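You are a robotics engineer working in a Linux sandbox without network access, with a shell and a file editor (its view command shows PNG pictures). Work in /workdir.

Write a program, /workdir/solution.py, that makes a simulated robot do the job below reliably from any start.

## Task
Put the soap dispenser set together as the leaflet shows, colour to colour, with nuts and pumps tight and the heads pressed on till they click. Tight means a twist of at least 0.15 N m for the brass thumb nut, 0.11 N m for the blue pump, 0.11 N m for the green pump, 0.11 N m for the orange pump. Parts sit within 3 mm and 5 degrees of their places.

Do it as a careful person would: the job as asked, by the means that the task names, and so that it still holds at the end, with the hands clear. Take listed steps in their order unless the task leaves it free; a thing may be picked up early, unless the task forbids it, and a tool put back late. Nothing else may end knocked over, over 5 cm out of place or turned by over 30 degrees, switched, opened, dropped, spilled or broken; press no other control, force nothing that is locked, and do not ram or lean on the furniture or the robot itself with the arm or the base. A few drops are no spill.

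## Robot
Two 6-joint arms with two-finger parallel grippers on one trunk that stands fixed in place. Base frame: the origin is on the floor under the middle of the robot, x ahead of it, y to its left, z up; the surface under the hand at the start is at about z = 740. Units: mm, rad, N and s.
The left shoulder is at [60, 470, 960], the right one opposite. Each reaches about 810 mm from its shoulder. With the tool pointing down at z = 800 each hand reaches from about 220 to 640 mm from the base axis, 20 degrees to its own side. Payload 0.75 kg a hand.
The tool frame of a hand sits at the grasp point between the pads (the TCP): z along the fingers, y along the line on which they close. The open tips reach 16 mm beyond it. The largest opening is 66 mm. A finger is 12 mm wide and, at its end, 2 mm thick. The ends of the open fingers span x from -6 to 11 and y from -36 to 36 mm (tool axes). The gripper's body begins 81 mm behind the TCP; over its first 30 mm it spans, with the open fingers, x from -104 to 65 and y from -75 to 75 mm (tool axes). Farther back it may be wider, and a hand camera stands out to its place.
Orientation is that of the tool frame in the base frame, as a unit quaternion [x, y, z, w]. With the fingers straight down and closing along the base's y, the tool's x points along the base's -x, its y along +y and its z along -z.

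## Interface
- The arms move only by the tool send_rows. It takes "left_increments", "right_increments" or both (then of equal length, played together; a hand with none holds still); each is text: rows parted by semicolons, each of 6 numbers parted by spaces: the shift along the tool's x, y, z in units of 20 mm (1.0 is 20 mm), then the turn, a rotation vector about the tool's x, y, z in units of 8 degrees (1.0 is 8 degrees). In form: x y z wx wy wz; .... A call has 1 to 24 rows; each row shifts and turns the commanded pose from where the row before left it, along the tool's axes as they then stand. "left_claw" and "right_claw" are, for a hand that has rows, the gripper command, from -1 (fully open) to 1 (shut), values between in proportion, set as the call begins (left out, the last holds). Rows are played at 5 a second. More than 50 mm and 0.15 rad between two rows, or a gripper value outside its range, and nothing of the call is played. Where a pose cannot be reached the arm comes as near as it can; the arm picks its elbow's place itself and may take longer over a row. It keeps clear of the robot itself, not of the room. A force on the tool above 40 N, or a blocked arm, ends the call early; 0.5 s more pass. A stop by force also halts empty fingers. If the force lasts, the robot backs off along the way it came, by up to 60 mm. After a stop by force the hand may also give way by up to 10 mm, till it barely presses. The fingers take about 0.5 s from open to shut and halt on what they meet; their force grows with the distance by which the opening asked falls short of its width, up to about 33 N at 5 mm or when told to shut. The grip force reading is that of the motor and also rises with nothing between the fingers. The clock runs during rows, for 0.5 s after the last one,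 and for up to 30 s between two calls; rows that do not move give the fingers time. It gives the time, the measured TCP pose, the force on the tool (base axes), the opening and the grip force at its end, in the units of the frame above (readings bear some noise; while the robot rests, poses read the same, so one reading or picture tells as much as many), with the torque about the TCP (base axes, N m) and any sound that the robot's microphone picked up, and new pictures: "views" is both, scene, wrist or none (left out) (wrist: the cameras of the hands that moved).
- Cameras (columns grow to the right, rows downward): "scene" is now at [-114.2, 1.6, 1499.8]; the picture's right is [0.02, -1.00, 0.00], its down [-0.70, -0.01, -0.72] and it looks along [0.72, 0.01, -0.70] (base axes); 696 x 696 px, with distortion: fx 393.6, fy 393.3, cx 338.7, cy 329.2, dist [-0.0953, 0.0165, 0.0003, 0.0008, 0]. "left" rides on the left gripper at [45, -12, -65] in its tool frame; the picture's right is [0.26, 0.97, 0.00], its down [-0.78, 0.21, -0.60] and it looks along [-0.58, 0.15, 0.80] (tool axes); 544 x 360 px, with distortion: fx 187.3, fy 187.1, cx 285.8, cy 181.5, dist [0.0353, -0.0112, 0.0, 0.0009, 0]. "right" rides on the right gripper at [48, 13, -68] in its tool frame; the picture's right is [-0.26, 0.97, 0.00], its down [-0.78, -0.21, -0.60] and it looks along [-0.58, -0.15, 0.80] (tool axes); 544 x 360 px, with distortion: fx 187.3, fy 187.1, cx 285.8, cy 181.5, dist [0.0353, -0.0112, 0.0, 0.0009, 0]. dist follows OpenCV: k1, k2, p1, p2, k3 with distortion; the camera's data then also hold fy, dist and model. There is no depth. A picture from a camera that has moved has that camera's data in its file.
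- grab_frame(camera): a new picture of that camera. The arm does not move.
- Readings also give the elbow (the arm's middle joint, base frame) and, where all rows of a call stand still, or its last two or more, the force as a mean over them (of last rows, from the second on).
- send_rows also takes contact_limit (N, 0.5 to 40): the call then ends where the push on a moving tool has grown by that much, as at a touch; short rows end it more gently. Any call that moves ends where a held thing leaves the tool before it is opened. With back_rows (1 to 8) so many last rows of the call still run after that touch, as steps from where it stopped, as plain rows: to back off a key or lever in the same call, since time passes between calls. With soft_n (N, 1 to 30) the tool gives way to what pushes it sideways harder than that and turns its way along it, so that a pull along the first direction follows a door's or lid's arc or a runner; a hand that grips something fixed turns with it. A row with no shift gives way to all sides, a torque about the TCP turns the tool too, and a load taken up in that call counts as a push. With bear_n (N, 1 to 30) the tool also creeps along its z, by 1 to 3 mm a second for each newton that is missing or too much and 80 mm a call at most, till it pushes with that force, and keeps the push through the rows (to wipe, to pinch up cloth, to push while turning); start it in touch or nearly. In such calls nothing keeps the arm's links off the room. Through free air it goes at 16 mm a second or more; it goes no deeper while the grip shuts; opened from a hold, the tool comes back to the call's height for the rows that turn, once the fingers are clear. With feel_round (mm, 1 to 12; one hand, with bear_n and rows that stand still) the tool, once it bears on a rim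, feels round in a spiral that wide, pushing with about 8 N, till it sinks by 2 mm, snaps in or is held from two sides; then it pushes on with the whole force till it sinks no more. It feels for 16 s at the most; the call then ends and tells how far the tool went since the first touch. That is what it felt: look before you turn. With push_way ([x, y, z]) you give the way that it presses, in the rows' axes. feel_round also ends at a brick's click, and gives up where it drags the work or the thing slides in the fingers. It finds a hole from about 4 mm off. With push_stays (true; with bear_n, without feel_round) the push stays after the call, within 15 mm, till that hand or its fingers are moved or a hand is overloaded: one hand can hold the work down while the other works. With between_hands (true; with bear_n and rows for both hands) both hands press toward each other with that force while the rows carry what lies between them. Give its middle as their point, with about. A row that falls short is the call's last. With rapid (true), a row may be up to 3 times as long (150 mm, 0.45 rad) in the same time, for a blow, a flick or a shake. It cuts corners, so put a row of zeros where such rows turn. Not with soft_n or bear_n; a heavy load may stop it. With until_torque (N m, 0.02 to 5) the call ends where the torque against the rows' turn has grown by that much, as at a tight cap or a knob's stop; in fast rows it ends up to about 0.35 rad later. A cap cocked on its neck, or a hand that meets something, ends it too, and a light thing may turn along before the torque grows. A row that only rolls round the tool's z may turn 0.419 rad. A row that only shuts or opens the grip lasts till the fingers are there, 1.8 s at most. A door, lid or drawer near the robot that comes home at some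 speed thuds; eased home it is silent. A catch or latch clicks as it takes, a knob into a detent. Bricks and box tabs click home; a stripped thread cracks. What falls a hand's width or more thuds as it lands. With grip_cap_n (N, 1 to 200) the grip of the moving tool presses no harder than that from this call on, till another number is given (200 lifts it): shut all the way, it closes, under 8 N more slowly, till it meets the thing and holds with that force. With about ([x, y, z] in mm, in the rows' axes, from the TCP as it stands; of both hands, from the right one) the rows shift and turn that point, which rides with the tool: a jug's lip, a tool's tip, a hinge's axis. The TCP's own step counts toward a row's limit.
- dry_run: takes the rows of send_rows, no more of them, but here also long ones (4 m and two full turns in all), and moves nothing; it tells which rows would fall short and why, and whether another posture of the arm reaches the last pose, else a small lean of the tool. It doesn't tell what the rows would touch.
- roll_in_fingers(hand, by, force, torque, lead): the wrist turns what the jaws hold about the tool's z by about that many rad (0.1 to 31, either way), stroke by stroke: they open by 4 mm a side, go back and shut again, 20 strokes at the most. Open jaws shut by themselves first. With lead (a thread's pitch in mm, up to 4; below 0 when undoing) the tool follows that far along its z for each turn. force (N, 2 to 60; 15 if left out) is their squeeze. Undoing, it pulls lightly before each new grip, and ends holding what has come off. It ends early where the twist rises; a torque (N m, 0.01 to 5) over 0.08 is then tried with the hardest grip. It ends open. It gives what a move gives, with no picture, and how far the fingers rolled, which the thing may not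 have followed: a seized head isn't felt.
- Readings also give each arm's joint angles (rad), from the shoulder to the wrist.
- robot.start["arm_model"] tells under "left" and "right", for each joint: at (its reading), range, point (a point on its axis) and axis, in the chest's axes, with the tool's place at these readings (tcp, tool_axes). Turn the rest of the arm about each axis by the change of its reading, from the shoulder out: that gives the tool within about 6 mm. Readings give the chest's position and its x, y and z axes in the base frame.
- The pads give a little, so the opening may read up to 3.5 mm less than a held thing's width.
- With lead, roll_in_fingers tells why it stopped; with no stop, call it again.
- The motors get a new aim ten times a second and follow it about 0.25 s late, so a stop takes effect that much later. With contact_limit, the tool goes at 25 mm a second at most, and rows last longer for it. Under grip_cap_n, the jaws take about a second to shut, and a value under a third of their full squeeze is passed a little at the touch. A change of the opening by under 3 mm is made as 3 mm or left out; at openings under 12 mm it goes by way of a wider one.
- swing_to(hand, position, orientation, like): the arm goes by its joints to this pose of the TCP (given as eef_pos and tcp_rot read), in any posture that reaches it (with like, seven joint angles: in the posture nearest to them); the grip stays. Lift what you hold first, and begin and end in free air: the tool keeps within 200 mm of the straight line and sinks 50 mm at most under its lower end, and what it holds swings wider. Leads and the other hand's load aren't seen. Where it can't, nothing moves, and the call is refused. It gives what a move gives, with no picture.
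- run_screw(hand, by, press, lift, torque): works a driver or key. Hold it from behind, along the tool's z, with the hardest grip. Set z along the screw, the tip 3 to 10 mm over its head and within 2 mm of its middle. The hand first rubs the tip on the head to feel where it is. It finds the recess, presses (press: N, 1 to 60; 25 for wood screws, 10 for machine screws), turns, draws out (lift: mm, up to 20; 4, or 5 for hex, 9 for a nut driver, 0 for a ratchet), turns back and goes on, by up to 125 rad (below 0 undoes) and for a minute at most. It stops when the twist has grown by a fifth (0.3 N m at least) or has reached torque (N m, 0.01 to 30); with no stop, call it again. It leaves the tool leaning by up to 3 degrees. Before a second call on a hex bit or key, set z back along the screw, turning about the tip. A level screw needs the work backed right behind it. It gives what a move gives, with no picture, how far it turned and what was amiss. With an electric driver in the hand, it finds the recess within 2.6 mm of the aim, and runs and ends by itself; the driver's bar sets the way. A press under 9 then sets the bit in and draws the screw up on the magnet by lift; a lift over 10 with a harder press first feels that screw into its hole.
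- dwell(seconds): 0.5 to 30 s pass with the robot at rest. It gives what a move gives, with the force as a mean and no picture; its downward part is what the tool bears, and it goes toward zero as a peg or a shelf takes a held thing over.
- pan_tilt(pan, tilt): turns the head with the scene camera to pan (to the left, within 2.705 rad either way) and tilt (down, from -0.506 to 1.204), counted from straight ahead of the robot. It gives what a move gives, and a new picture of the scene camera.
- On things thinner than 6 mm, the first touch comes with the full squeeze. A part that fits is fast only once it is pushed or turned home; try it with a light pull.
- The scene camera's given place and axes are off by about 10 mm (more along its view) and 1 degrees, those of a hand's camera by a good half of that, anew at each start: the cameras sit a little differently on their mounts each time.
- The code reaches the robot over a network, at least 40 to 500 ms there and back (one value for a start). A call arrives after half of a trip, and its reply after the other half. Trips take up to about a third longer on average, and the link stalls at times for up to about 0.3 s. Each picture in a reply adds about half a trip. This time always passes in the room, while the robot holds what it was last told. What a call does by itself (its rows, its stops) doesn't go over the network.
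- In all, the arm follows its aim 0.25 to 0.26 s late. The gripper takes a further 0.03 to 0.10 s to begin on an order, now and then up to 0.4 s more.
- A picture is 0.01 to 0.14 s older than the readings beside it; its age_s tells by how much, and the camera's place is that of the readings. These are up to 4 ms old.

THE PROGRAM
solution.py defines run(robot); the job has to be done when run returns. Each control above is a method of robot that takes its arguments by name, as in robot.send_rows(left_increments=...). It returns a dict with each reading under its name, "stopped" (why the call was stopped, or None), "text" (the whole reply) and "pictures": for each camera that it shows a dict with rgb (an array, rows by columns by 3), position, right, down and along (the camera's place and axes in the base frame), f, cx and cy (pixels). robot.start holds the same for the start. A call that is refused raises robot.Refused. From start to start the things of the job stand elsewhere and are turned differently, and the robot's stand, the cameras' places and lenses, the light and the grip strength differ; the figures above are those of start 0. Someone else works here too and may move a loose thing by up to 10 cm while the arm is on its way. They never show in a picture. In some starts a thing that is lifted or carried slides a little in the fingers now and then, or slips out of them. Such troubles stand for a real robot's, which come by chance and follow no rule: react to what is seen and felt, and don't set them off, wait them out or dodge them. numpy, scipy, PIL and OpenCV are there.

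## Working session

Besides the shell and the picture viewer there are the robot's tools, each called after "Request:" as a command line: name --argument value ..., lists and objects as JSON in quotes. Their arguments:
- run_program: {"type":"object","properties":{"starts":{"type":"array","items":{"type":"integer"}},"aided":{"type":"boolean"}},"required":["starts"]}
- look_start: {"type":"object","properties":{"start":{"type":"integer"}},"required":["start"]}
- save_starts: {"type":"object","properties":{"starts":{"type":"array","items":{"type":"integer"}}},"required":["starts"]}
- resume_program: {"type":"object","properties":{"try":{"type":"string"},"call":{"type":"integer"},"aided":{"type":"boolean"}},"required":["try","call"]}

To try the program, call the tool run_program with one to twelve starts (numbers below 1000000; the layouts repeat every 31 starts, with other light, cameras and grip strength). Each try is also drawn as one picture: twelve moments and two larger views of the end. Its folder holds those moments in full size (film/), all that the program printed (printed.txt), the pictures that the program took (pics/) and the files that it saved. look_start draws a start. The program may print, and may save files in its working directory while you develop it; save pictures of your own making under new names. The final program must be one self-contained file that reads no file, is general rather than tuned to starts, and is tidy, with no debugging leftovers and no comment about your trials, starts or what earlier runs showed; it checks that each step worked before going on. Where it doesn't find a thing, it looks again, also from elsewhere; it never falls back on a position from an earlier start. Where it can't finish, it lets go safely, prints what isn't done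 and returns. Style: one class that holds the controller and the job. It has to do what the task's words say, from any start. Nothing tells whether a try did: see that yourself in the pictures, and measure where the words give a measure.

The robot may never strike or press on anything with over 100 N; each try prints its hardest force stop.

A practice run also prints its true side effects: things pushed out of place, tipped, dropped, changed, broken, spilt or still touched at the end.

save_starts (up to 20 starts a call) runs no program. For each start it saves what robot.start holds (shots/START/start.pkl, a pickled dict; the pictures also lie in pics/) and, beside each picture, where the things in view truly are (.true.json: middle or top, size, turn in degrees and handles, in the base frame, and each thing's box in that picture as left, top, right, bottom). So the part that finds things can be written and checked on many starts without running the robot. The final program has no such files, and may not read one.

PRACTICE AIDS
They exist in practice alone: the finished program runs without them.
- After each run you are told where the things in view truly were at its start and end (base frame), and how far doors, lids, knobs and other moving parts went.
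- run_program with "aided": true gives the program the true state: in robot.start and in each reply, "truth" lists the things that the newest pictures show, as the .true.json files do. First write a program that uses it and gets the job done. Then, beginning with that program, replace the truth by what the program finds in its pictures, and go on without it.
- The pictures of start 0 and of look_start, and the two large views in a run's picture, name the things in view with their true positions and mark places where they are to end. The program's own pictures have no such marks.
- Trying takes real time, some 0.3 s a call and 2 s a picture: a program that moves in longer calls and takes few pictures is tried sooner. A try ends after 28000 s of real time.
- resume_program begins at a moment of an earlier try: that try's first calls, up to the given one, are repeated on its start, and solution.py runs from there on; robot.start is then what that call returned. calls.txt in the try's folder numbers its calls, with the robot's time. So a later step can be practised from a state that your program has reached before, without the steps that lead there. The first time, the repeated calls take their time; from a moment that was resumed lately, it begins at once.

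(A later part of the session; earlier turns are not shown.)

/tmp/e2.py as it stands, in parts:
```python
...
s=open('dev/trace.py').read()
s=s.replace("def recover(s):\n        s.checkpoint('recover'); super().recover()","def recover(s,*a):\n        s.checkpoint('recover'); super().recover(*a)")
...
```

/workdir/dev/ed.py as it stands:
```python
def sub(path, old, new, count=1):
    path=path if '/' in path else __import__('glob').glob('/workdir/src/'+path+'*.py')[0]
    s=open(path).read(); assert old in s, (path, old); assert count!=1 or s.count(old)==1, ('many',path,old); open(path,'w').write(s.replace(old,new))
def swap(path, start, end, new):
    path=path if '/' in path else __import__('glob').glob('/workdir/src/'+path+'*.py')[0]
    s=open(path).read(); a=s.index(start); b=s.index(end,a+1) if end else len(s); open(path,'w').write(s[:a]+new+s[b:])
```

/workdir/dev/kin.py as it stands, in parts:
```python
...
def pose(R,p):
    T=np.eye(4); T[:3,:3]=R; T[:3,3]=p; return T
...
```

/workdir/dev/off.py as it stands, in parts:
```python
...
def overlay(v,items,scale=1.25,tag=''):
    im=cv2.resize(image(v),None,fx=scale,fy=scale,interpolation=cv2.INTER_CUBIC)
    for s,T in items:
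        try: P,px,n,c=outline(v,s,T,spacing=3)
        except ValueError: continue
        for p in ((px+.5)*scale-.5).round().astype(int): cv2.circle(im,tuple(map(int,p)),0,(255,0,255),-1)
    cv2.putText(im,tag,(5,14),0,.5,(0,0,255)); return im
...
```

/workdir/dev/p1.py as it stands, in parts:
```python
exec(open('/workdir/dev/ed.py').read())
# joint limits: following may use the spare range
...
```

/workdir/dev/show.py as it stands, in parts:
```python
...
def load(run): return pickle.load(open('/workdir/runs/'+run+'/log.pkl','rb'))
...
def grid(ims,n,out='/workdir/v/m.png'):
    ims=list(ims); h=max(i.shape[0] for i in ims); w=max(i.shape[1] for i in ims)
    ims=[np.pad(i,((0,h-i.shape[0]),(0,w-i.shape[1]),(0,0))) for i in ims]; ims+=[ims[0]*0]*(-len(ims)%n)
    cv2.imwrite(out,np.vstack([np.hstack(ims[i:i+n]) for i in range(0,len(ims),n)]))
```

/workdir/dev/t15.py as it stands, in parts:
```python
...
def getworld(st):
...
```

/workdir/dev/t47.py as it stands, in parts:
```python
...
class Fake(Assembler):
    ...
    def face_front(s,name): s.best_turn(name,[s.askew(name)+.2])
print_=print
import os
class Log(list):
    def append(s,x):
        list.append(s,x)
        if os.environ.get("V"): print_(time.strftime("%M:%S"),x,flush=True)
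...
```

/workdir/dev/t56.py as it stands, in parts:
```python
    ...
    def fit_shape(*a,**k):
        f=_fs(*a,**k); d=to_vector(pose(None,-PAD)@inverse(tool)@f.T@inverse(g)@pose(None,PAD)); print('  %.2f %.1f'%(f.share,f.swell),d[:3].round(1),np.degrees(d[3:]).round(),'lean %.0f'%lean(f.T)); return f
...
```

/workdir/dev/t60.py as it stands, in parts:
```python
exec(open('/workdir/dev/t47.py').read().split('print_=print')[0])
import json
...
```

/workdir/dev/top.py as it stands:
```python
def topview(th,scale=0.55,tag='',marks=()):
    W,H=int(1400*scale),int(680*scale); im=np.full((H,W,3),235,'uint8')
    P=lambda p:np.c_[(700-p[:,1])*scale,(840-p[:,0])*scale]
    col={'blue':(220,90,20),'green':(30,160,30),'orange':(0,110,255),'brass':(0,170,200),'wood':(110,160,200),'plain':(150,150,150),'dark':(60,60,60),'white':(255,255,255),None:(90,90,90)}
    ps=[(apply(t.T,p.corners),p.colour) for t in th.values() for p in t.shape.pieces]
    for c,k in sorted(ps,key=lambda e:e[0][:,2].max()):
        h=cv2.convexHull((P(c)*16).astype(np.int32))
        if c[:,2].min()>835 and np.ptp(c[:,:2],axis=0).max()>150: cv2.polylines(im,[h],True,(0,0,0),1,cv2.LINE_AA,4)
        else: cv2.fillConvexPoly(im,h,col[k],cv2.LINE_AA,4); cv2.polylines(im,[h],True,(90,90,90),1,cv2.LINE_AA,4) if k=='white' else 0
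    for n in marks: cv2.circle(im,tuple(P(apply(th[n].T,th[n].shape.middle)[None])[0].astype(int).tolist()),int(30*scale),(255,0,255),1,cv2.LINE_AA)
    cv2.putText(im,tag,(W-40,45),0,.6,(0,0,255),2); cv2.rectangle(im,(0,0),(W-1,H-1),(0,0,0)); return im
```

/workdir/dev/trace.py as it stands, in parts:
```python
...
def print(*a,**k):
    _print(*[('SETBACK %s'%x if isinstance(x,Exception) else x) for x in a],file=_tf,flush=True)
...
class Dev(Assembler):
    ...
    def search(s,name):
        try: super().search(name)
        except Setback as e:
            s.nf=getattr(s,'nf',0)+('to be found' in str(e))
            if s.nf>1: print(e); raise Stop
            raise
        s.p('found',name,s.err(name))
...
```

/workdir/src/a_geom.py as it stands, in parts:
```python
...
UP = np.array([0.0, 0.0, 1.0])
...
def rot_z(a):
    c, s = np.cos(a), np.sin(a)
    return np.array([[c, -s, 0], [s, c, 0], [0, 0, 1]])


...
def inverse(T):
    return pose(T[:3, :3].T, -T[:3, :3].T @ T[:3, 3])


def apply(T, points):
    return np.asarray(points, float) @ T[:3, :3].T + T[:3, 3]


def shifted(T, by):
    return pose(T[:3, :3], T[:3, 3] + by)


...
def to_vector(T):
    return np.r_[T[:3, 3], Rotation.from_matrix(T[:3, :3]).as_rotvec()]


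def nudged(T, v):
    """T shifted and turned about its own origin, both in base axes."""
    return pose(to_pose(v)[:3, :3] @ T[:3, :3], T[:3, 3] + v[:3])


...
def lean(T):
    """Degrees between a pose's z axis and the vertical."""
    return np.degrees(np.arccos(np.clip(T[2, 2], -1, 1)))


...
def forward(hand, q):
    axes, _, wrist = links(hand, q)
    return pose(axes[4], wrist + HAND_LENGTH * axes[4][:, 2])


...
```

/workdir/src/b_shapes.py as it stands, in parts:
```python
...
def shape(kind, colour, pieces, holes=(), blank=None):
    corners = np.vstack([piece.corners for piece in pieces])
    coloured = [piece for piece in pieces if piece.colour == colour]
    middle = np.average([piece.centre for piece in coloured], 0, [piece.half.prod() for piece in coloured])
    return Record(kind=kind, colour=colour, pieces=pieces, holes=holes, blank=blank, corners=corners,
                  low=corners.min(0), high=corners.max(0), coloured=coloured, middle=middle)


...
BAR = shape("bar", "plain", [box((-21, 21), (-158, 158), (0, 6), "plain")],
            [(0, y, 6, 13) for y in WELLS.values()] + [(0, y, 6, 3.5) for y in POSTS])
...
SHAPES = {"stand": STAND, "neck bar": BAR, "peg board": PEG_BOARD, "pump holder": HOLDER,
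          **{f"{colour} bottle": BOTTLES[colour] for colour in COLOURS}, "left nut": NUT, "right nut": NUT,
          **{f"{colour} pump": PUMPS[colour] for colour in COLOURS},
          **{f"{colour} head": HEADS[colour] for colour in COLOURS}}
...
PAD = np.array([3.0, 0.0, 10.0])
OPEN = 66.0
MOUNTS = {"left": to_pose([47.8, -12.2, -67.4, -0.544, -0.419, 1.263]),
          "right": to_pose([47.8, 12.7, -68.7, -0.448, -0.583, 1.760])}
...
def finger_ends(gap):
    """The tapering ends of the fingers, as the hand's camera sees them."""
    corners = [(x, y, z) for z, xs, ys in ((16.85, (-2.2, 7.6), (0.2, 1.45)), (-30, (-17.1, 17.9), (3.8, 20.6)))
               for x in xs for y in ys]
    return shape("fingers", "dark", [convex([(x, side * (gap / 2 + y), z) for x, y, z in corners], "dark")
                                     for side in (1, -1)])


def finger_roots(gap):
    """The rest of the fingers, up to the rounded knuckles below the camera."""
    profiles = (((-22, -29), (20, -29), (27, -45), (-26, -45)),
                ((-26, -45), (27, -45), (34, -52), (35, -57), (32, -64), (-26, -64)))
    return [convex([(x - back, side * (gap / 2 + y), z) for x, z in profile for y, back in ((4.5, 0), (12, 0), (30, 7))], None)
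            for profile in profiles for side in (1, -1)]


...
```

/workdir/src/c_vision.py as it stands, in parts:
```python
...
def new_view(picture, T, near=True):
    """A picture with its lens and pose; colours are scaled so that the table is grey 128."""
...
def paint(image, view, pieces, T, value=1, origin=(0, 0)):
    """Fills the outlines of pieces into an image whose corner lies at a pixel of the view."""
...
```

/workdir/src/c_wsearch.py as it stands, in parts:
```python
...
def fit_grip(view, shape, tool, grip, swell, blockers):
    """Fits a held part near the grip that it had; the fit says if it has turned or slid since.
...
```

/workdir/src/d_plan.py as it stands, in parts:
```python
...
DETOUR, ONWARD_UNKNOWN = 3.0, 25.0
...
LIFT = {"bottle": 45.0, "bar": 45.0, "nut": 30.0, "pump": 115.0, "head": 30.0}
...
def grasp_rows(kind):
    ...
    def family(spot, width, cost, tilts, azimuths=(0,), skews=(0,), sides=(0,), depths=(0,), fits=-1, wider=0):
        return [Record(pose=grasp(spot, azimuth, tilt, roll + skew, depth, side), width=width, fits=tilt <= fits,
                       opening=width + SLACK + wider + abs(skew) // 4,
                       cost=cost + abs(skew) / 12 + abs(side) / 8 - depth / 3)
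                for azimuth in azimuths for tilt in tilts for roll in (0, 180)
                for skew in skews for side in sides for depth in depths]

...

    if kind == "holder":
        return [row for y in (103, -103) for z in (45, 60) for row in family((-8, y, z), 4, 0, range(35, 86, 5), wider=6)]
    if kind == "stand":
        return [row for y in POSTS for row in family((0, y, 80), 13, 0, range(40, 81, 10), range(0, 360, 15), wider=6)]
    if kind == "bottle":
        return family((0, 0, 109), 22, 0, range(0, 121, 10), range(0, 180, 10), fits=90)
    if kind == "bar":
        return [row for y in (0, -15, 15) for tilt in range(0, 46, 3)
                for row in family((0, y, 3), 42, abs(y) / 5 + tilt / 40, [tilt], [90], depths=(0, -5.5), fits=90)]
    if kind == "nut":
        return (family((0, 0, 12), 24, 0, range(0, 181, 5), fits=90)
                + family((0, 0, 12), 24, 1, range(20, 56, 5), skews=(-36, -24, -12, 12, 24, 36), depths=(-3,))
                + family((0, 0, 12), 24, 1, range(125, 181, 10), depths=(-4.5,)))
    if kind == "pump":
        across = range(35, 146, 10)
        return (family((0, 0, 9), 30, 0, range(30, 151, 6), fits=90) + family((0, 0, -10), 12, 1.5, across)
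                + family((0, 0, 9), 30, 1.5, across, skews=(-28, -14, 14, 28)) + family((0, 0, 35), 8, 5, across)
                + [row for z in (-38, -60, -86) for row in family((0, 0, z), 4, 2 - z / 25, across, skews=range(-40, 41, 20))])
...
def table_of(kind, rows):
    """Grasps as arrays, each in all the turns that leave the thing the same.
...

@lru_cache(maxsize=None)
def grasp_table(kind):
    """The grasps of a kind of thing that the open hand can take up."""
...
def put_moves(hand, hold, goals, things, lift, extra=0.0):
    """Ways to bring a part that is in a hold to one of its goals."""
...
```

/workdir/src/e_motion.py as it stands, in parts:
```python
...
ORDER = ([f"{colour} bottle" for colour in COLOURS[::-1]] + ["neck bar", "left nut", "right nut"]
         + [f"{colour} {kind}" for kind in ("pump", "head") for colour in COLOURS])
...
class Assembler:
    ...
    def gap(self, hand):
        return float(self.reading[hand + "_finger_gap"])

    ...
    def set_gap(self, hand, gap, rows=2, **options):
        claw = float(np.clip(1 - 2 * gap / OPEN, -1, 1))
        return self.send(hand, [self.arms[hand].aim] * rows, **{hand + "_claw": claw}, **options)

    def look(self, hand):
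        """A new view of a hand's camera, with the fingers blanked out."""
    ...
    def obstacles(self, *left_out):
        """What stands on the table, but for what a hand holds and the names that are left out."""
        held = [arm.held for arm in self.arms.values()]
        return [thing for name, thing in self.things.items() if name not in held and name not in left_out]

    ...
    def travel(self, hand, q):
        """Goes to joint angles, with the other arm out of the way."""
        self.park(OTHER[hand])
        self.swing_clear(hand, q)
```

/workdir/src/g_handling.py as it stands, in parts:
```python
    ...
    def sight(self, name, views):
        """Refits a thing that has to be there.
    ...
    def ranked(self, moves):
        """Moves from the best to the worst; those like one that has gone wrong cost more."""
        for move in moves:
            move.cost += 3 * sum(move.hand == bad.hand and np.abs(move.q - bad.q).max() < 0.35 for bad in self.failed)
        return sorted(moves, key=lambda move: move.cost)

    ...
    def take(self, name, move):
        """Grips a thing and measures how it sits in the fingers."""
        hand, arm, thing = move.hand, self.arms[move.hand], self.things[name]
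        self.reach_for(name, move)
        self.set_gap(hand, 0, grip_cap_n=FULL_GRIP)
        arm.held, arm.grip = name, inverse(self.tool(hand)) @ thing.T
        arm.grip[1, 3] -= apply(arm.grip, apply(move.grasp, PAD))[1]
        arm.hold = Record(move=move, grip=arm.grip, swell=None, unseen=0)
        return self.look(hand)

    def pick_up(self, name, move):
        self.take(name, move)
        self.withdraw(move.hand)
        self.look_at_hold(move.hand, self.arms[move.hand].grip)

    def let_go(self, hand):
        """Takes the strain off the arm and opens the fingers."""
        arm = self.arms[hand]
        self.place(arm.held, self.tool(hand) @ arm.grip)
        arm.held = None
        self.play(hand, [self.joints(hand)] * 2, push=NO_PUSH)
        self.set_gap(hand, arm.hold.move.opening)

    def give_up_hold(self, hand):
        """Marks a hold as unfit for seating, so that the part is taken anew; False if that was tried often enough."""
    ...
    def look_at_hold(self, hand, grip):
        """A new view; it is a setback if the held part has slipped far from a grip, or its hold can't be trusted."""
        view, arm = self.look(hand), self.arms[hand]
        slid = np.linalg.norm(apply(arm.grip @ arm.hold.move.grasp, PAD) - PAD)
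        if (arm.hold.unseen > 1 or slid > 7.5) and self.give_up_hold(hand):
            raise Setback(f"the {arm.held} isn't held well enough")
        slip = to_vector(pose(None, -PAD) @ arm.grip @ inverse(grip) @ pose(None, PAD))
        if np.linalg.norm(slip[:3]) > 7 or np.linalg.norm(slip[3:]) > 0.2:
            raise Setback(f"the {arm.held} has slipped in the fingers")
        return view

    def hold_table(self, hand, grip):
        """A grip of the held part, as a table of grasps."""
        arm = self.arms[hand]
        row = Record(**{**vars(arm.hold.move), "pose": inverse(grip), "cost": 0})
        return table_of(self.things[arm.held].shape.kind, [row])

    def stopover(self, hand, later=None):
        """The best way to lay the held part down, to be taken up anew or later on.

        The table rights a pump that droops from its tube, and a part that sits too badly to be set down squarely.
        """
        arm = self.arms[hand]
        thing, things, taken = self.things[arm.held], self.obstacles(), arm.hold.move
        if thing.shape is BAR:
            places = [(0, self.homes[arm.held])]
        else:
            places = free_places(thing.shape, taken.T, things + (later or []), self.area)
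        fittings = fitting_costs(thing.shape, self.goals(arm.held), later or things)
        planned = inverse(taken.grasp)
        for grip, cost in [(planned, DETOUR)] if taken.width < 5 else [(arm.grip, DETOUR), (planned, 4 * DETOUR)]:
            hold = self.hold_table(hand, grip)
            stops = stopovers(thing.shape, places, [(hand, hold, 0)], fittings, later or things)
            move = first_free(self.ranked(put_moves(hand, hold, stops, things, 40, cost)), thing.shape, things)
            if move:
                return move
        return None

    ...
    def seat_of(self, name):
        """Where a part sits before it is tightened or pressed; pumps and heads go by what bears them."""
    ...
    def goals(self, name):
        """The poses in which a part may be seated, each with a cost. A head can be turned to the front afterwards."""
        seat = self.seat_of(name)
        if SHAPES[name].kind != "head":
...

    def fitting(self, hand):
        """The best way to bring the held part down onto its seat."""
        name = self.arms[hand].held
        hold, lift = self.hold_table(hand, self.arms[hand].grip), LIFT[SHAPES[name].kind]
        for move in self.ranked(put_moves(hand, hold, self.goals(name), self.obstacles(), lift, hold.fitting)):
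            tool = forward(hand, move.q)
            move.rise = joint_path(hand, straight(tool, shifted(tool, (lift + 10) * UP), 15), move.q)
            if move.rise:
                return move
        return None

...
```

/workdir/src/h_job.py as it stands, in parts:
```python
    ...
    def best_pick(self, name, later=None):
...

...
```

```bash
cd /workdir && export OMP_NUM_THREADS=1 OPENBLAS_NUM_THREADS=1 && for r in 065_start155 067_start186; do awk '/REACH_FOR neck bar/{f=1} f{print; n++} n>38{exit}' runs/$r/trace.txt | grep -v "peck" | cut -c1-150; echo; done; cat > dev/t61.py <<'E'
exec(open('/workdir/dev/w.py').read())
def loadview(d,f,hand,gap):
    j=json.load(open(d+f+'_%s.json'%hand)); j['rgb']=cv2.imread(d+f+'_%s.png'%hand)[...,::-1]
    C=pose(np.array([j['right'],j['down'],j['along']]).T,j['position'])
    v=new_view(j,MOUNTS[hand]); paint(v.hidden,v,finger_ends(gap).pieces+finger_roots(gap),np.eye(4)); v.hidden=cv2.dilate(v.hidden,np.ones((7,7),np.uint8))
    v.T=C; return v,C@inverse(MOUNTS[hand])
d='/workdir/runs/077_start341/pics/'
v,tool=loadview(d,'361','left',41)
print('tilt',180-lean(tool))
T=pose(rot_z(np.radians(-3)),(389,44,756)); g=inverse(tool)@T; print(apply(inverse(g),PAD))
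fit=fit_shape([v],BAR,lambda x:nudged(T,x),(6,10,6,.06,.06,.06),(30,20,12,8,5,3,2)); print(fit.share,fit.x,apply(inverse(fit.T)@tool,PAD))
g=inverse(tool)@fit.T; sw=(fit.swell,.4); ims=[]
for f in ('363','366','368','395','397','400'):
    v,tool=loadview(d,f,'left',41); fit=fit_grip(v,BAR,tool,g,sw,[]); dd=to_vector(pose(None,-PAD)@inverse(tool)@fit.T@inverse(g)@pose(None,PAD))
    print(f,'%.2f'%fit.share,fit.slid,dd[:3],np.degrees(dd[3:]).round()); ims.append(overlay(v,[(BAR,fit.T)],1,f))
    if fit.slid and fit.share>.3: g=inverse(tool)@fit.T
grid(ims,2)
E
python dev/t61.py
```

```text
 458 REACH_FOR neck bar left c7 w42 tilt36 e1.65
 463  refit neck bar 0.97/0.1 d [-0.3  0.4  0.8] err [-1.7 -0.6 -0.4] l0/0
 465  refit neck bar 0.94/0.1 d [-0.  -0.4 -0.1] err [-1.7 -1.1 -0.5] l0/0
 465  refit orange head 0.88/0.1 d [-0.3  0.1 -0.2] err [-2.3  0.2  0.4] l0/0
 465  refit rest 0.63/-0.5 d [-0.2 -3.   0.8] err [-2.2 -3.4  0. ] l0/0
 471 grip 0.66/0.3 gap 41.4 d [ 0.2 -0.  -0.7] [-0. -0.  0.] err [-1.8 -0.4 -0.1] l0/0
 474 grip 0.86/0.2 gap 41.4 d [ 0.1 -0.  -0. ] [ 0.  0. -0.] err [-1.4 -1.  -0.5] l0/1
 474 SEAT neck bar left c5 w42 tilt35 e0.62
 478  grip 0.92/0.2 gap 41.4 d [-0.   0.   0.1] [-0.  0.  0.] err [-1.1 -1.   0. ] l1/1
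 478  PEEK left stand
 481   grip 0.92/0.2 gap 41.4 d [ 0. -0. -0.] [0. 0. 0.] err [-1.3 -1.2 -0.5] l0/0
 483  refit stand 0.00/0.0 d [0. 0. 0.] err [-2.1 -0.5 -0.1] l0/0
SETBACK the stand isn't as it was
 483 RECOVER neck bar
 485  SEARCH stand
 512   found stand [-2.5 -0.7  0. ] l0/0
 512 SEAT neck bar left c8 w42 tilt36 e0.63
 522  grip 0.31/-0.5 gap 40.3 d [-1.2  0.3 -0.4] [ 1. -1.  1.] err [-0.4 -2.6 -5.6] l1/14
 522  PEEK left stand
 525   grip 0.37/0.6 gap 40.3 d [3.  2.3 0.2] [ 4. -2.  3.] err [ 1.3  0.3 -7.3] l3/14
 527  refit stand 0.00/0.0 d [0. 0. 0.] err [-2.5 -0.7  0. ] l0/0
SETBACK the stand isn't as it was
 527 RECOVER neck bar
 529  SEARCH stand
 547   found stand [-1.6 -0.3 -0.2] l0/0
 547 SEAT neck bar left c10 w42 tilt33 e0.74
 555  grip 0.17/0.2 gap 40.0 d [-0.  0. -0.] [0. 0. 0.] err [ 2.   0.1 -6.4] l1/18
 555  PEEK left stand
 558   grip 0.21/0.4 gap 40.0 d [-0.  0. -0.] [0. 0. 0.] err [ 1.3  0.3 -5.6] l1/18
 560  refit stand 0.00/0.0 d [0. 0. 0.] err [-1.6 -0.3 -0.2] l0/0
SETBACK the stand isn't as it was
 560 RECOVER neck bar
 562  SEARCH stand
 586   found stand [-1.8  0.4 -0.6] l0/0
 586 LAY_DOWN left left c11 w42 tilt33 e1.68
 594  grip 0.00/0.0 gap 0.0 d [-0.  0. -0.] [0. 0. 0.] err [ -60.2 -157.6  123.2] l1/130
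SETBACK the neck bar isn't in the fingers
 594 RECOVER neck bar
 602  SEARCH neck bar

 439 REACH_FOR neck bar left c10 w42 tilt36 e1.64
 443  refit neck bar 0.97/0.1 d [ 0.1 -0.   0.7] err [-1.7 -1.6 -0.6] l0/0
 445  refit neck bar 0.96/0.2 d [-0.  -0.3 -0.2] err [-1.7 -1.9 -0.7] l0/0
 445  refit orange head 0.89/0.1 d [ 0.2 -1.1 -0.5] err [-1.8 -1.2 -0.1] l0/0
 445  refit rest 0.56/-0.5 d [-0.5 -2.8  0.5] err [-2.2 -3.7  0. ] l0/0
 449 grip 0.66/0.0 gap 41.4 d [-0.2 -0.1 -0.6] [ 1. -0. -0.] err [-2.  -0.7 -0.2] l1/0
 451 grip 0.73/0.1 gap 41.4 d [ 0.  -0.   0.1] [-0. -0.  0.] err [-1.6 -0.4 -0.4] l0/0
 451 SEAT neck bar left c7 w42 tilt36 e0.66
 455  grip 0.91/0.1 gap 41.4 d [-0.2  0.1  0.3] [-0.  0. -0.] err [-2.1 -1.4 -0.1] l1/1
 455  PEEK left stand
 458   grip 0.90/0.1 gap 41.4 d [ 0. -0.  0.] [ 0.  0. -0.] err [-1.8 -1.8  0.1] l1/1
 460  refit stand 0.00/0.0 d [0. 0. 0.] err [-1.8 -1.2 -0.1] l0/0
SETBACK the stand isn't as it was
 460 RECOVER neck bar
 462  SEARCH stand
 486   found stand [-2.6 -1.5 -0.1] l0/0
 486 SEAT neck bar left c10 w42 tilt36 e0.66
 494  grip 0.89/0.1 gap 41.4 d [ 0.  0. -0.] [-0. -0.  0.] err [-1.6 -1.3 -0.1] l1/1
 494  PEEK left stand
 497   grip 0.93/0.1 gap 41.4 d [-0. -0.  0.] [ 0.  0. -0.] err [-2.1 -1.4 -0.5] l1/1
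 498  refit stand 0.00/0.0 d [0. 0. 0.] err [-2.6 -1.5 -0.1] l0/0
 501  grip 0.91/0.1 gap 41.4 d [-0.  0. -0.] [-0. -0.  0.] err [-1.5 -0.8 -0.2] l0/0
 501  refit stand 0.00/0.0 d [0. 0. 0.] err [-2.6 -1.5 -0.1] l0/0
 528  grip 0.44/-0.5 gap 41.4 d [-0.1 -0.1 -1. ] [-0.  2. -0.] err [-1.9 -0.8  0.4] l2/6
 528  refit stand 0.00/0.0 d [0. 0. 0.] err [-2.6 -1.5 -0.1] l0/0
 567  LEAVE left neck bar
 572   refit stand 0.67/0.2 d [ 4.  -0.4 -0.2] err [-0.5 -1.  -0.3] l0/0
 572   refit neck bar 0.89/0.1 d [ 0.  -0.6  0.7] err [-1.4  0.4  0.7] l0/0
 572 DONE neck bar [  1.  -2. 110.] yaw 0.0 tilt 0 stand [570.0, 49.0] -90.0 bottle  real 675

tilt 34.76010632145642
[-5.06 -2.75  0.71]
0.4708128847354033 [ 1.24  4.48  2.78 -0.05 -0.06 -0.06] [-5.77 -7.53 -2.06]
363 0.84 True [-4.76 -0.58  5.17] [ 2.  4. -0.]
366 0.80 False [-0.39  0.09  0.57] [-0.  0.  0.]
368 0.86 False [-0.1  -0.15  0.04] [-0.  0.  0.]
395 0.52 True [-2.79 -0.18 -2.65] [14. -1. -4.]
397 0.52 False [-0.63 -0.33 -0.24] [ 1. -0. -0.]
400 0.49 False [-0.68  0.4  -1.11] [-1.  2.  0.]
```

View /workdir/v/m.png

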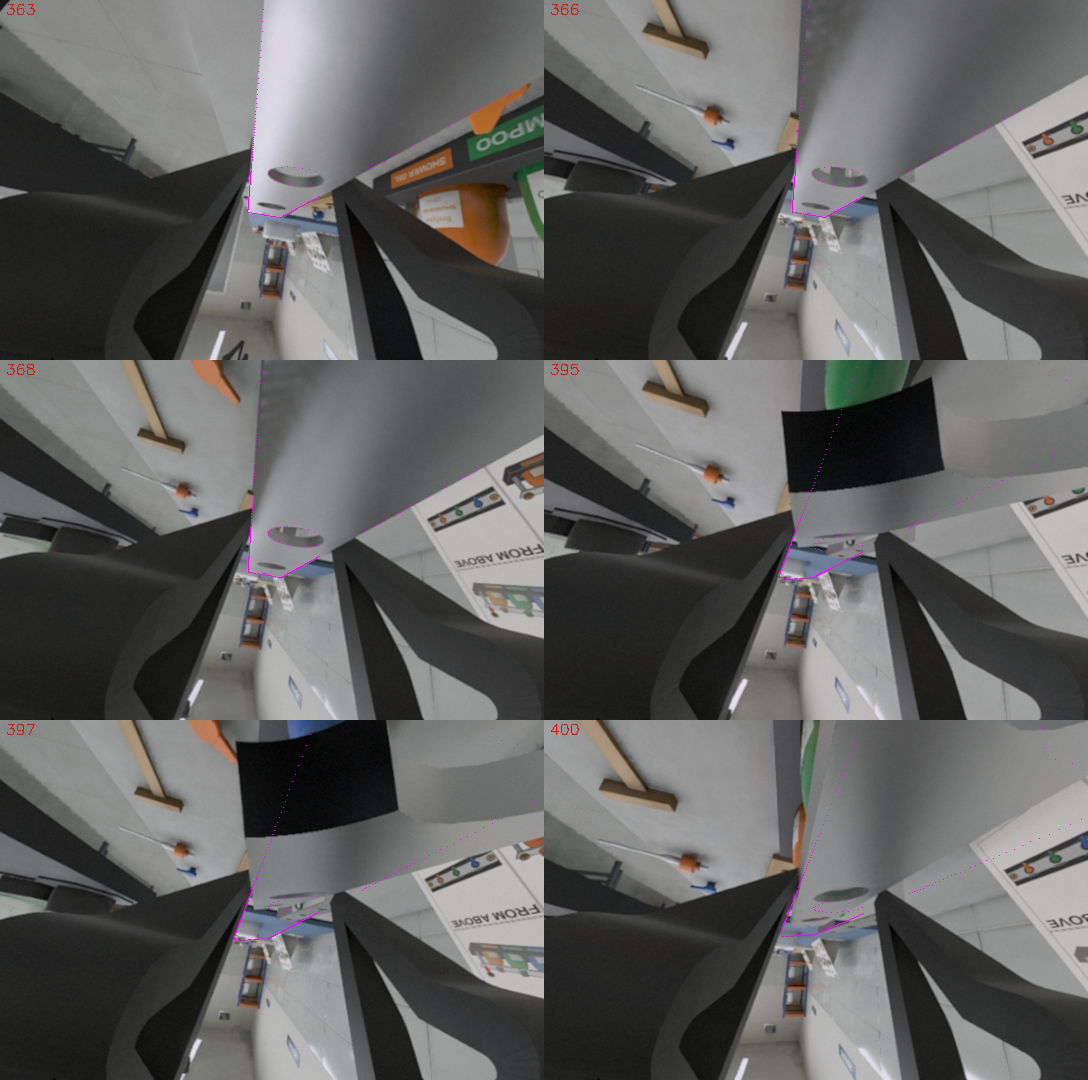

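```bash
cd /workdir && python - <<'E'
import glob,re
for f in sorted(glob.glob('/workdir/runs/05[2-7]*/trace.txt')+glob.glob('/workdir/runs/06[1357]*/trace.txt')+glob.glob('/workdir/runs/07[1-5]*/trace.txt')):
    L=open(f).read().split('\n')
    a=[i for i,l in enumerate(L) if 'REACH_FOR neck bar' in l]
    if not a: continue
    b=[i for i,l in enumerate(L) if 'DONE neck bar' in l]
    seg=L[a[0]:(b[0] if b else a[0]+80)]
    G=[(float(re.search(r'gap ([\d.]+)',l)[1]),l.split('/')[-1]) for l in seg if ' grip ' in l]
    g=[x for x,_ in G]; t=[int(x) for _,x in G if x.isdigit()]
    if g and (max(g)-min(g)>.25 or max(t+[0])>3): print(f.split('/')[-2],' '.join('%.1f/%s'%x for x in G[:16]),'' if b else 'FAIL')
E
sed -n 90,140p dev/trace.py
```

```text
054_start73 41.4/0 41.4/1 41.4/1 41.4/1 41.4/0 41.4/4 
057_start87 41.4/0 41.4/1 41.4/1 41.4/1 41.4/0 41.4/6 
061_start118 41.4/0 41.4/0 41.4/1 41.4/1 41.4/0 41.4/4 
061_start121 41.4/0 41.2/1 41.2/13 41.2/1 41.2/1 41.4/0 41.4/1 41.4/1 41.4/0 41.4/2 41.4/1 41.4/23 41.4/5 41.4/5 41.4/0 41.4/0 
061_start122 41.4/0 41.4/0 41.4/1 41.4/1 41.4/1 41.4/5 41.4/5 41.4/4 41.4/0 41.4/1 41.4/0 
063_start124 41.4/0 41.4/0 41.4/1 41.4/1 41.4/1 41.4/1 41.4/1 41.4/3 41.4/1 41.4/1 41.4/5 41.6/0 41.6/0 41.6/2 41.6/2 41.6/0 
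063_start152 41.4/0 41.4/1 41.4/1 41.4/1 41.4/1 41.4/1 41.2/4 41.4/5 41.4/1 41.4/0 41.4/1 41.4/1 41.4/1 41.4/1 41.4/1 
065_start155 41.4/0 41.4/1 41.4/1 41.4/0 40.3/14 40.3/14 40.0/18 40.0/18 0.0/130 3.0/0 FAIL
065_start163 41.5/0 41.5/0 41.5/1 41.5/1 41.5/1 41.5/1 41.5/0 41.5/4 41.5/2 41.5/2 
067_start175 41.2/0 41.2/1 41.2/1 41.2/1 41.2/1 41.2/5 
067_start186 41.4/0 41.4/0 41.4/1 41.4/1 41.4/1 41.4/1 41.4/0 41.4/6 
071_start161 41.4/0 41.4/0 41.2/1 41.2/1 41.2/4 41.2/1 41.2/1 41.6/3 
072_start180 41.4/0 41.4/1 41.4/1 41.4/1 41.4/0 41.4/4 
073_start230 41.3/0 41.3/0 41.3/1 41.3/1 41.3/1 41.3/4 
074_start219 41.4/0 41.4/0 41.4/0 41.4/1 41.4/1 41.5/4 41.5/4 41.3/9 41.3/9 23.9/0 23.9/0 23.4/2 FAIL
        try: super().search(name)
        except Setback as e:
            s.nf=getattr(s,'nf',0)+('to be found' in str(e))
            if s.nf>1: print(e); raise Stop
            raise
        s.p('found',name,s.err(name))
    def recover(s,*a):
        s.checkpoint('recover'); super().recover(*a)
    def survey(s):
        if not s.homes: super().survey()
    def keep_in_reach(s,name):
        if not s.fitted: super().keep_in_reach(name)
    def fit(s,name):
        if name not in s.done: super().fit(name); s.p('DONE',name,s.rel(name),'bottle',(s.true(name.split()[0]+' bottle') or {}).get('yaw',''),'real %.0f'%(time.time()-s.t0))
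def mv(m): return '%s c%.0f w%d tilt%.0f e%.2f%s'%(m.hand,m.cost,getattr(m,'width',0),180-lean(forward(m.hand,m.q)),m.q[2],' turn%.0f'%np.degrees(m.angle) if hasattr(m,'angle') else '')
def traced(name):
    f=getattr(Dev,name)
    def g(s,*a,**k):
        s.p(name.upper(),*[x if isinstance(x,(str,int)) else mv(x) for x in a if isinstance(x,(str,int)) or hasattr(x,'cost')]); s.depth+=1
        if a and isinstance(a[0],str) and a[0] in s.things: s.subject=a[0]
        q=getattr(s,'quiet',0); s.quiet=name=='tighten'
        try: return f(s,*a,**k)
        finally: s.depth-=1; s.quiet=q
    g.__name__=name; setattr(Dev,name,g)
for n in ('peek','reach_for','seat','lower_tube','lay_down','tighten','press_on','face_front','search','make_way','recover','leave','press','drag','put_back','rake'):
    if hasattr(Dev,n): traced(n)
def run(robot):
    x=Dev(robot)
    try: x.work()
    except Stop: pass
    except Exception: print(''.join(traceback.format_exc().splitlines(True)[-9:]))
    finally:
        _print(len(x.done),'done; real %.0f'%(time.time()-x.t0)); x.checkpoint('end'); pickle.dump(LOG[-150:],open('log.pkl','wb'))
```

```bash
cd /workdir && export OMP_NUM_THREADS=1 OPENBLAS_NUM_THREADS=1 && python - <<'E'
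exec(open('dev/ed.py').read())
sub('d','''        return [row for y in (0, -15, 15) for tilt in range(0, 46, 3)
                for row in family((0, y, 3), 42, abs(y) / 5 + tilt / 40, [tilt], [90], depths=(0, -5.5), fits=90)]
''','''        return [row for y in (0, -15, 15) for tilt in range(0, 46, 3) for depth in (6, 0, -5.5)
                for row in family((0, y, 3), 42, abs(y) / 5 + tilt / 40 + 2 * (depth < 6), [tilt], [90], depths=[depth], fits=90)]
''')
sub('d','''@lru_cache(maxsize=None)
def grasp_table(kind):''','''def hold_table(kind, move, grasp):
    """The one grasp in which a move holds a thing, as a table."""
    return table_of(kind, [Record(**{**vars(move), "pose": grasp, "cost": 0})])


@lru_cache(maxsize=None)
def grasp_table(kind):''')
sub('g','''    def hold_table(self, hand, grip):
        """A grip of the held part, as a table of grasps."""
        arm = self.arms[hand]
        row = Record(**{**vars(arm.hold.move), "pose": inverse(grip), "cost": 0})
        return table_of(self.things[arm.held].shape.kind, [row])

''','')
sub('g','''        planned = inverse(taken.grasp)
        for grip, cost in [(planned, DETOUR)] if taken.width < 5 else [(arm.grip, DETOUR), (planned, 4 * DETOUR)]:
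            hold = self.hold_table(hand, grip)
''','''        for held, cost in [(taken.grasp, DETOUR)] if taken.width < 5 else [(inverse(arm.grip), DETOUR), (taken.grasp, 4 * DETOUR)]:
            hold = hold_table(thing.shape.kind, taken, held)
''')
sub('g','''        name = self.arms[hand].held
        hold, lift = self.hold_table(hand, self.arms[hand].grip), LIFT[SHAPES[name].kind]
        for move in self.ranked(put_moves(hand, hold, self.goals(name), self.obstacles(), lift, hold.fitting)):
''','''        arm = self.arms[hand]
        kind = SHAPES[arm.held].kind
        hold, lift = hold_table(kind, arm.hold.move, inverse(arm.grip)), LIFT[kind]
        for move in self.ranked(put_moves(hand, hold, self.goals(arm.held), self.obstacles(), lift, hold.fitting)):
''')
sub('g','''        arm.hold = Record(move=move, grip=arm.grip, swell=None, unseen=0)
''','''        arm.hold = Record(move=move, grip=arm.grip, gap=self.gap(hand), swell=None, unseen=0)
''')
sub('g','''    def pick_up(self, name, move):
        self.take(name, move)
''','''    def preview(self, move):
        """Looks at the stand from where the hand is going to hold the bar, which may hide it then."""
        over = [(0, shifted(self.seat_of("neck bar"), LIFT["bar"] * UP))]
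        for spot in put_moves(move.hand, hold_table("bar", move, move.grasp), over, self.obstacles(), 0):
            self.set_gap(move.hand, OPEN)
            self.travel(move.hand, spot.q)
            self.sight("stand", [self.look(move.hand)])
            self.searched.add("stand")

    def pick_up(self, name, move):
        if name == "neck bar":
            self.preview(move)
        self.take(name, move)
''')
sub('g','''        """A new view; it is a setback if the held part has slipped far from a grip, or its hold can't be trusted."""
        view, arm = self.look(hand), self.arms[hand]
        slid = np.linalg.norm(apply(arm.grip @ arm.hold.move.grasp, PAD) - PAD)
        if (arm.hold.unseen > 1 or slid > 7.5) and self.give_up_hold(hand):
''','''        """A new view; it is a setback if the held part has slipped far from a grip, or its hold can't be trusted.

        The fingers close a little when the bar has slid to their very tips.
        """
        view, arm = self.look(hand), self.arms[hand]
        slid = np.linalg.norm(apply(arm.grip @ arm.hold.move.grasp, PAD) - PAD)
        at_tips = arm.held == "neck bar" and self.gap(hand) < arm.hold.gap - 0.7
        if (arm.hold.unseen > 1 or slid > 7.5 or at_tips) and self.give_up_hold(hand):
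''')
E
grep -n "hold_table" src/*.py dev/t47.py dev/trace.py; cat > dev/t62.py <<'E'
exec(open('/workdir/dev/t47.py').read().split('print_=print')[0])
class Log(list): pass
for n in range(31):
    x=Fake(getworld(n),np.random.default_rng(n))
    for p in ORDER[:3]: x.things[p].T=x.seat_of(p); x.fitted.append(p)
    m=x.best_pick('neck bar')
    if not m: print(n,'NONE'); continue
    over=[(0,shifted(x.seat_of('neck bar'),45*UP))]; sp=put_moves(m.hand,hold_table('bar',m,m.grasp),over,x.obstacles(),0)
    x.pick_up('neck bar',m); f=x.fitting(m.hand); p=apply(inverse(m.grasp),(0,0,3))
    print(n,m.hand,'c%.1f'%m.cost,'t%.0f'%(180-lean(forward(m.hand,m.q))),'depth',apply(m.grasp,PAD).round(1),'e%.2f'%f.q[2],'c%.1f'%f.cost,len(sp),np.abs(sp[0].q-f.rise[-1]).max().round(2) if sp else '')
E
python dev/t62.py
```

```text
src/d_plan.py:215:def hold_table(kind, move, grasp):
src/g_handling.py:118:        for spot in put_moves(move.hand, hold_table("bar", move, move.grasp), over, self.obstacles(), 0):
src/g_handling.py:176:            hold = hold_table(thing.shape.kind, taken, held)
src/g_handling.py:231:        hold, lift = hold_table(kind, arm.hold.move, inverse(arm.grip)), LIFT[kind]
0 left c9.5 t36 depth [ 0.  11.5 -1.9] e0.69 c5.9 1 0.03
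1 left c1.2 t3 depth [-0.  -0.3 -3. ] e1.04 c1.6 1 0.03
2 left c1.7 t18 depth [ 0.  -1.9 -2.7] e1.05 c1.6 1 0.03
3 right c2.6 t27 depth [ 0.   2.7 -2.3] e0.95 c2.1 1 0.03
4 left c1.5 t9 depth [-0.  -0.9 -2.9] e1.03 c1.7 1 0.03
5 left c1.8 t15 depth [ 0.  -1.6 -2.8] e1.00 c1.7 1 0.03
6 left c1.9 t27 depth [ 0.  -2.7 -2.3] e1.03 c1.7 1 0.03
7 left c1.6 t15 depth [-0.  -1.6 -2.8] e1.03 c1.7 1 0.03
8 right c2.9 t27 depth [ 0.   2.7 -2.3] e0.88 c2.6 1 0.03
9 left c1.6 t0 depth [-0. -0. -3.] e1.03 c1.7 1 0.03
10 right c1.4 t3 depth [ 0.   0.3 -3. ] e1.08 c1.5 1 0.03
11 right c3.4 t27 depth [ 0.   2.7 -2.3] e0.83 c3.1 1 0.03
12 left c1.3 t3 depth [ 0.  -0.3 -3. ] e1.06 c1.6 1 0.03
13 left c2.2 t27 depth [ 0.  -2.7 -2.3] e1.01 c1.7 1 0.02
14 left c1.8 t18 depth [ 0.  -1.9 -2.7] e1.03 c1.7 1 0.03
15 left c2.2 t27 depth [ 0.  -2.7 -2.3] e1.14 c1.6 1 0.02
16 right c1.2 t3 depth [-0.   0.3 -3. ] e1.02 c1.7 1 0.03
17 right c2.4 t27 depth [-0.   2.7 -2.3] e0.95 c2.0 1 0.03
18 left c1.2 t3 depth [-0.  -0.3 -3. ] e1.04 c1.6 1 0.03
19 left c1.0 t0 depth [ 0. -0. -3.] e1.21 c1.5 1 0.03
20 right c3.6 t27 depth [ 0.   2.7 -2.3] e0.81 c3.2 1 0.03
21 left c1.2 t3 depth [ 0.  -0.3 -3. ] e1.02 c1.7 1 0.03
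22 left c1.4 t9 depth [ 0.  -0.9 -2.9] e1.08 c1.6 1 0.03
23 left c3.1 t30 depth [ 0.  -3.  -2.2] e0.94 c2.6 1 0.03
24 left c1.0 t0 depth [ 0. -0. -3.] e1.15 c1.5 1 0.03
25 left c3.8 t27 depth [ 0.  -2.7 -2.3] e0.81 c3.2 1 0.03
26 right c2.3 t27 depth [ 0.   2.7 -2.3] e0.97 c1.9 1 0.03
27 left c3.0 t27 depth [-0.  -2.7 -2.3] e0.88 c2.7 1 0.03
28 right c2.9 t30 depth [ 0.   3.  -2.2] e0.97 c2.4 1 0.02
29 right c2.1 t27 depth [-0.   2.7 -2.3] e0.97 c1.9 1 0.03
30 right c1.7 t18 depth [ 0.   1.9 -2.7] e1.03 c1.7 1 0.03
```

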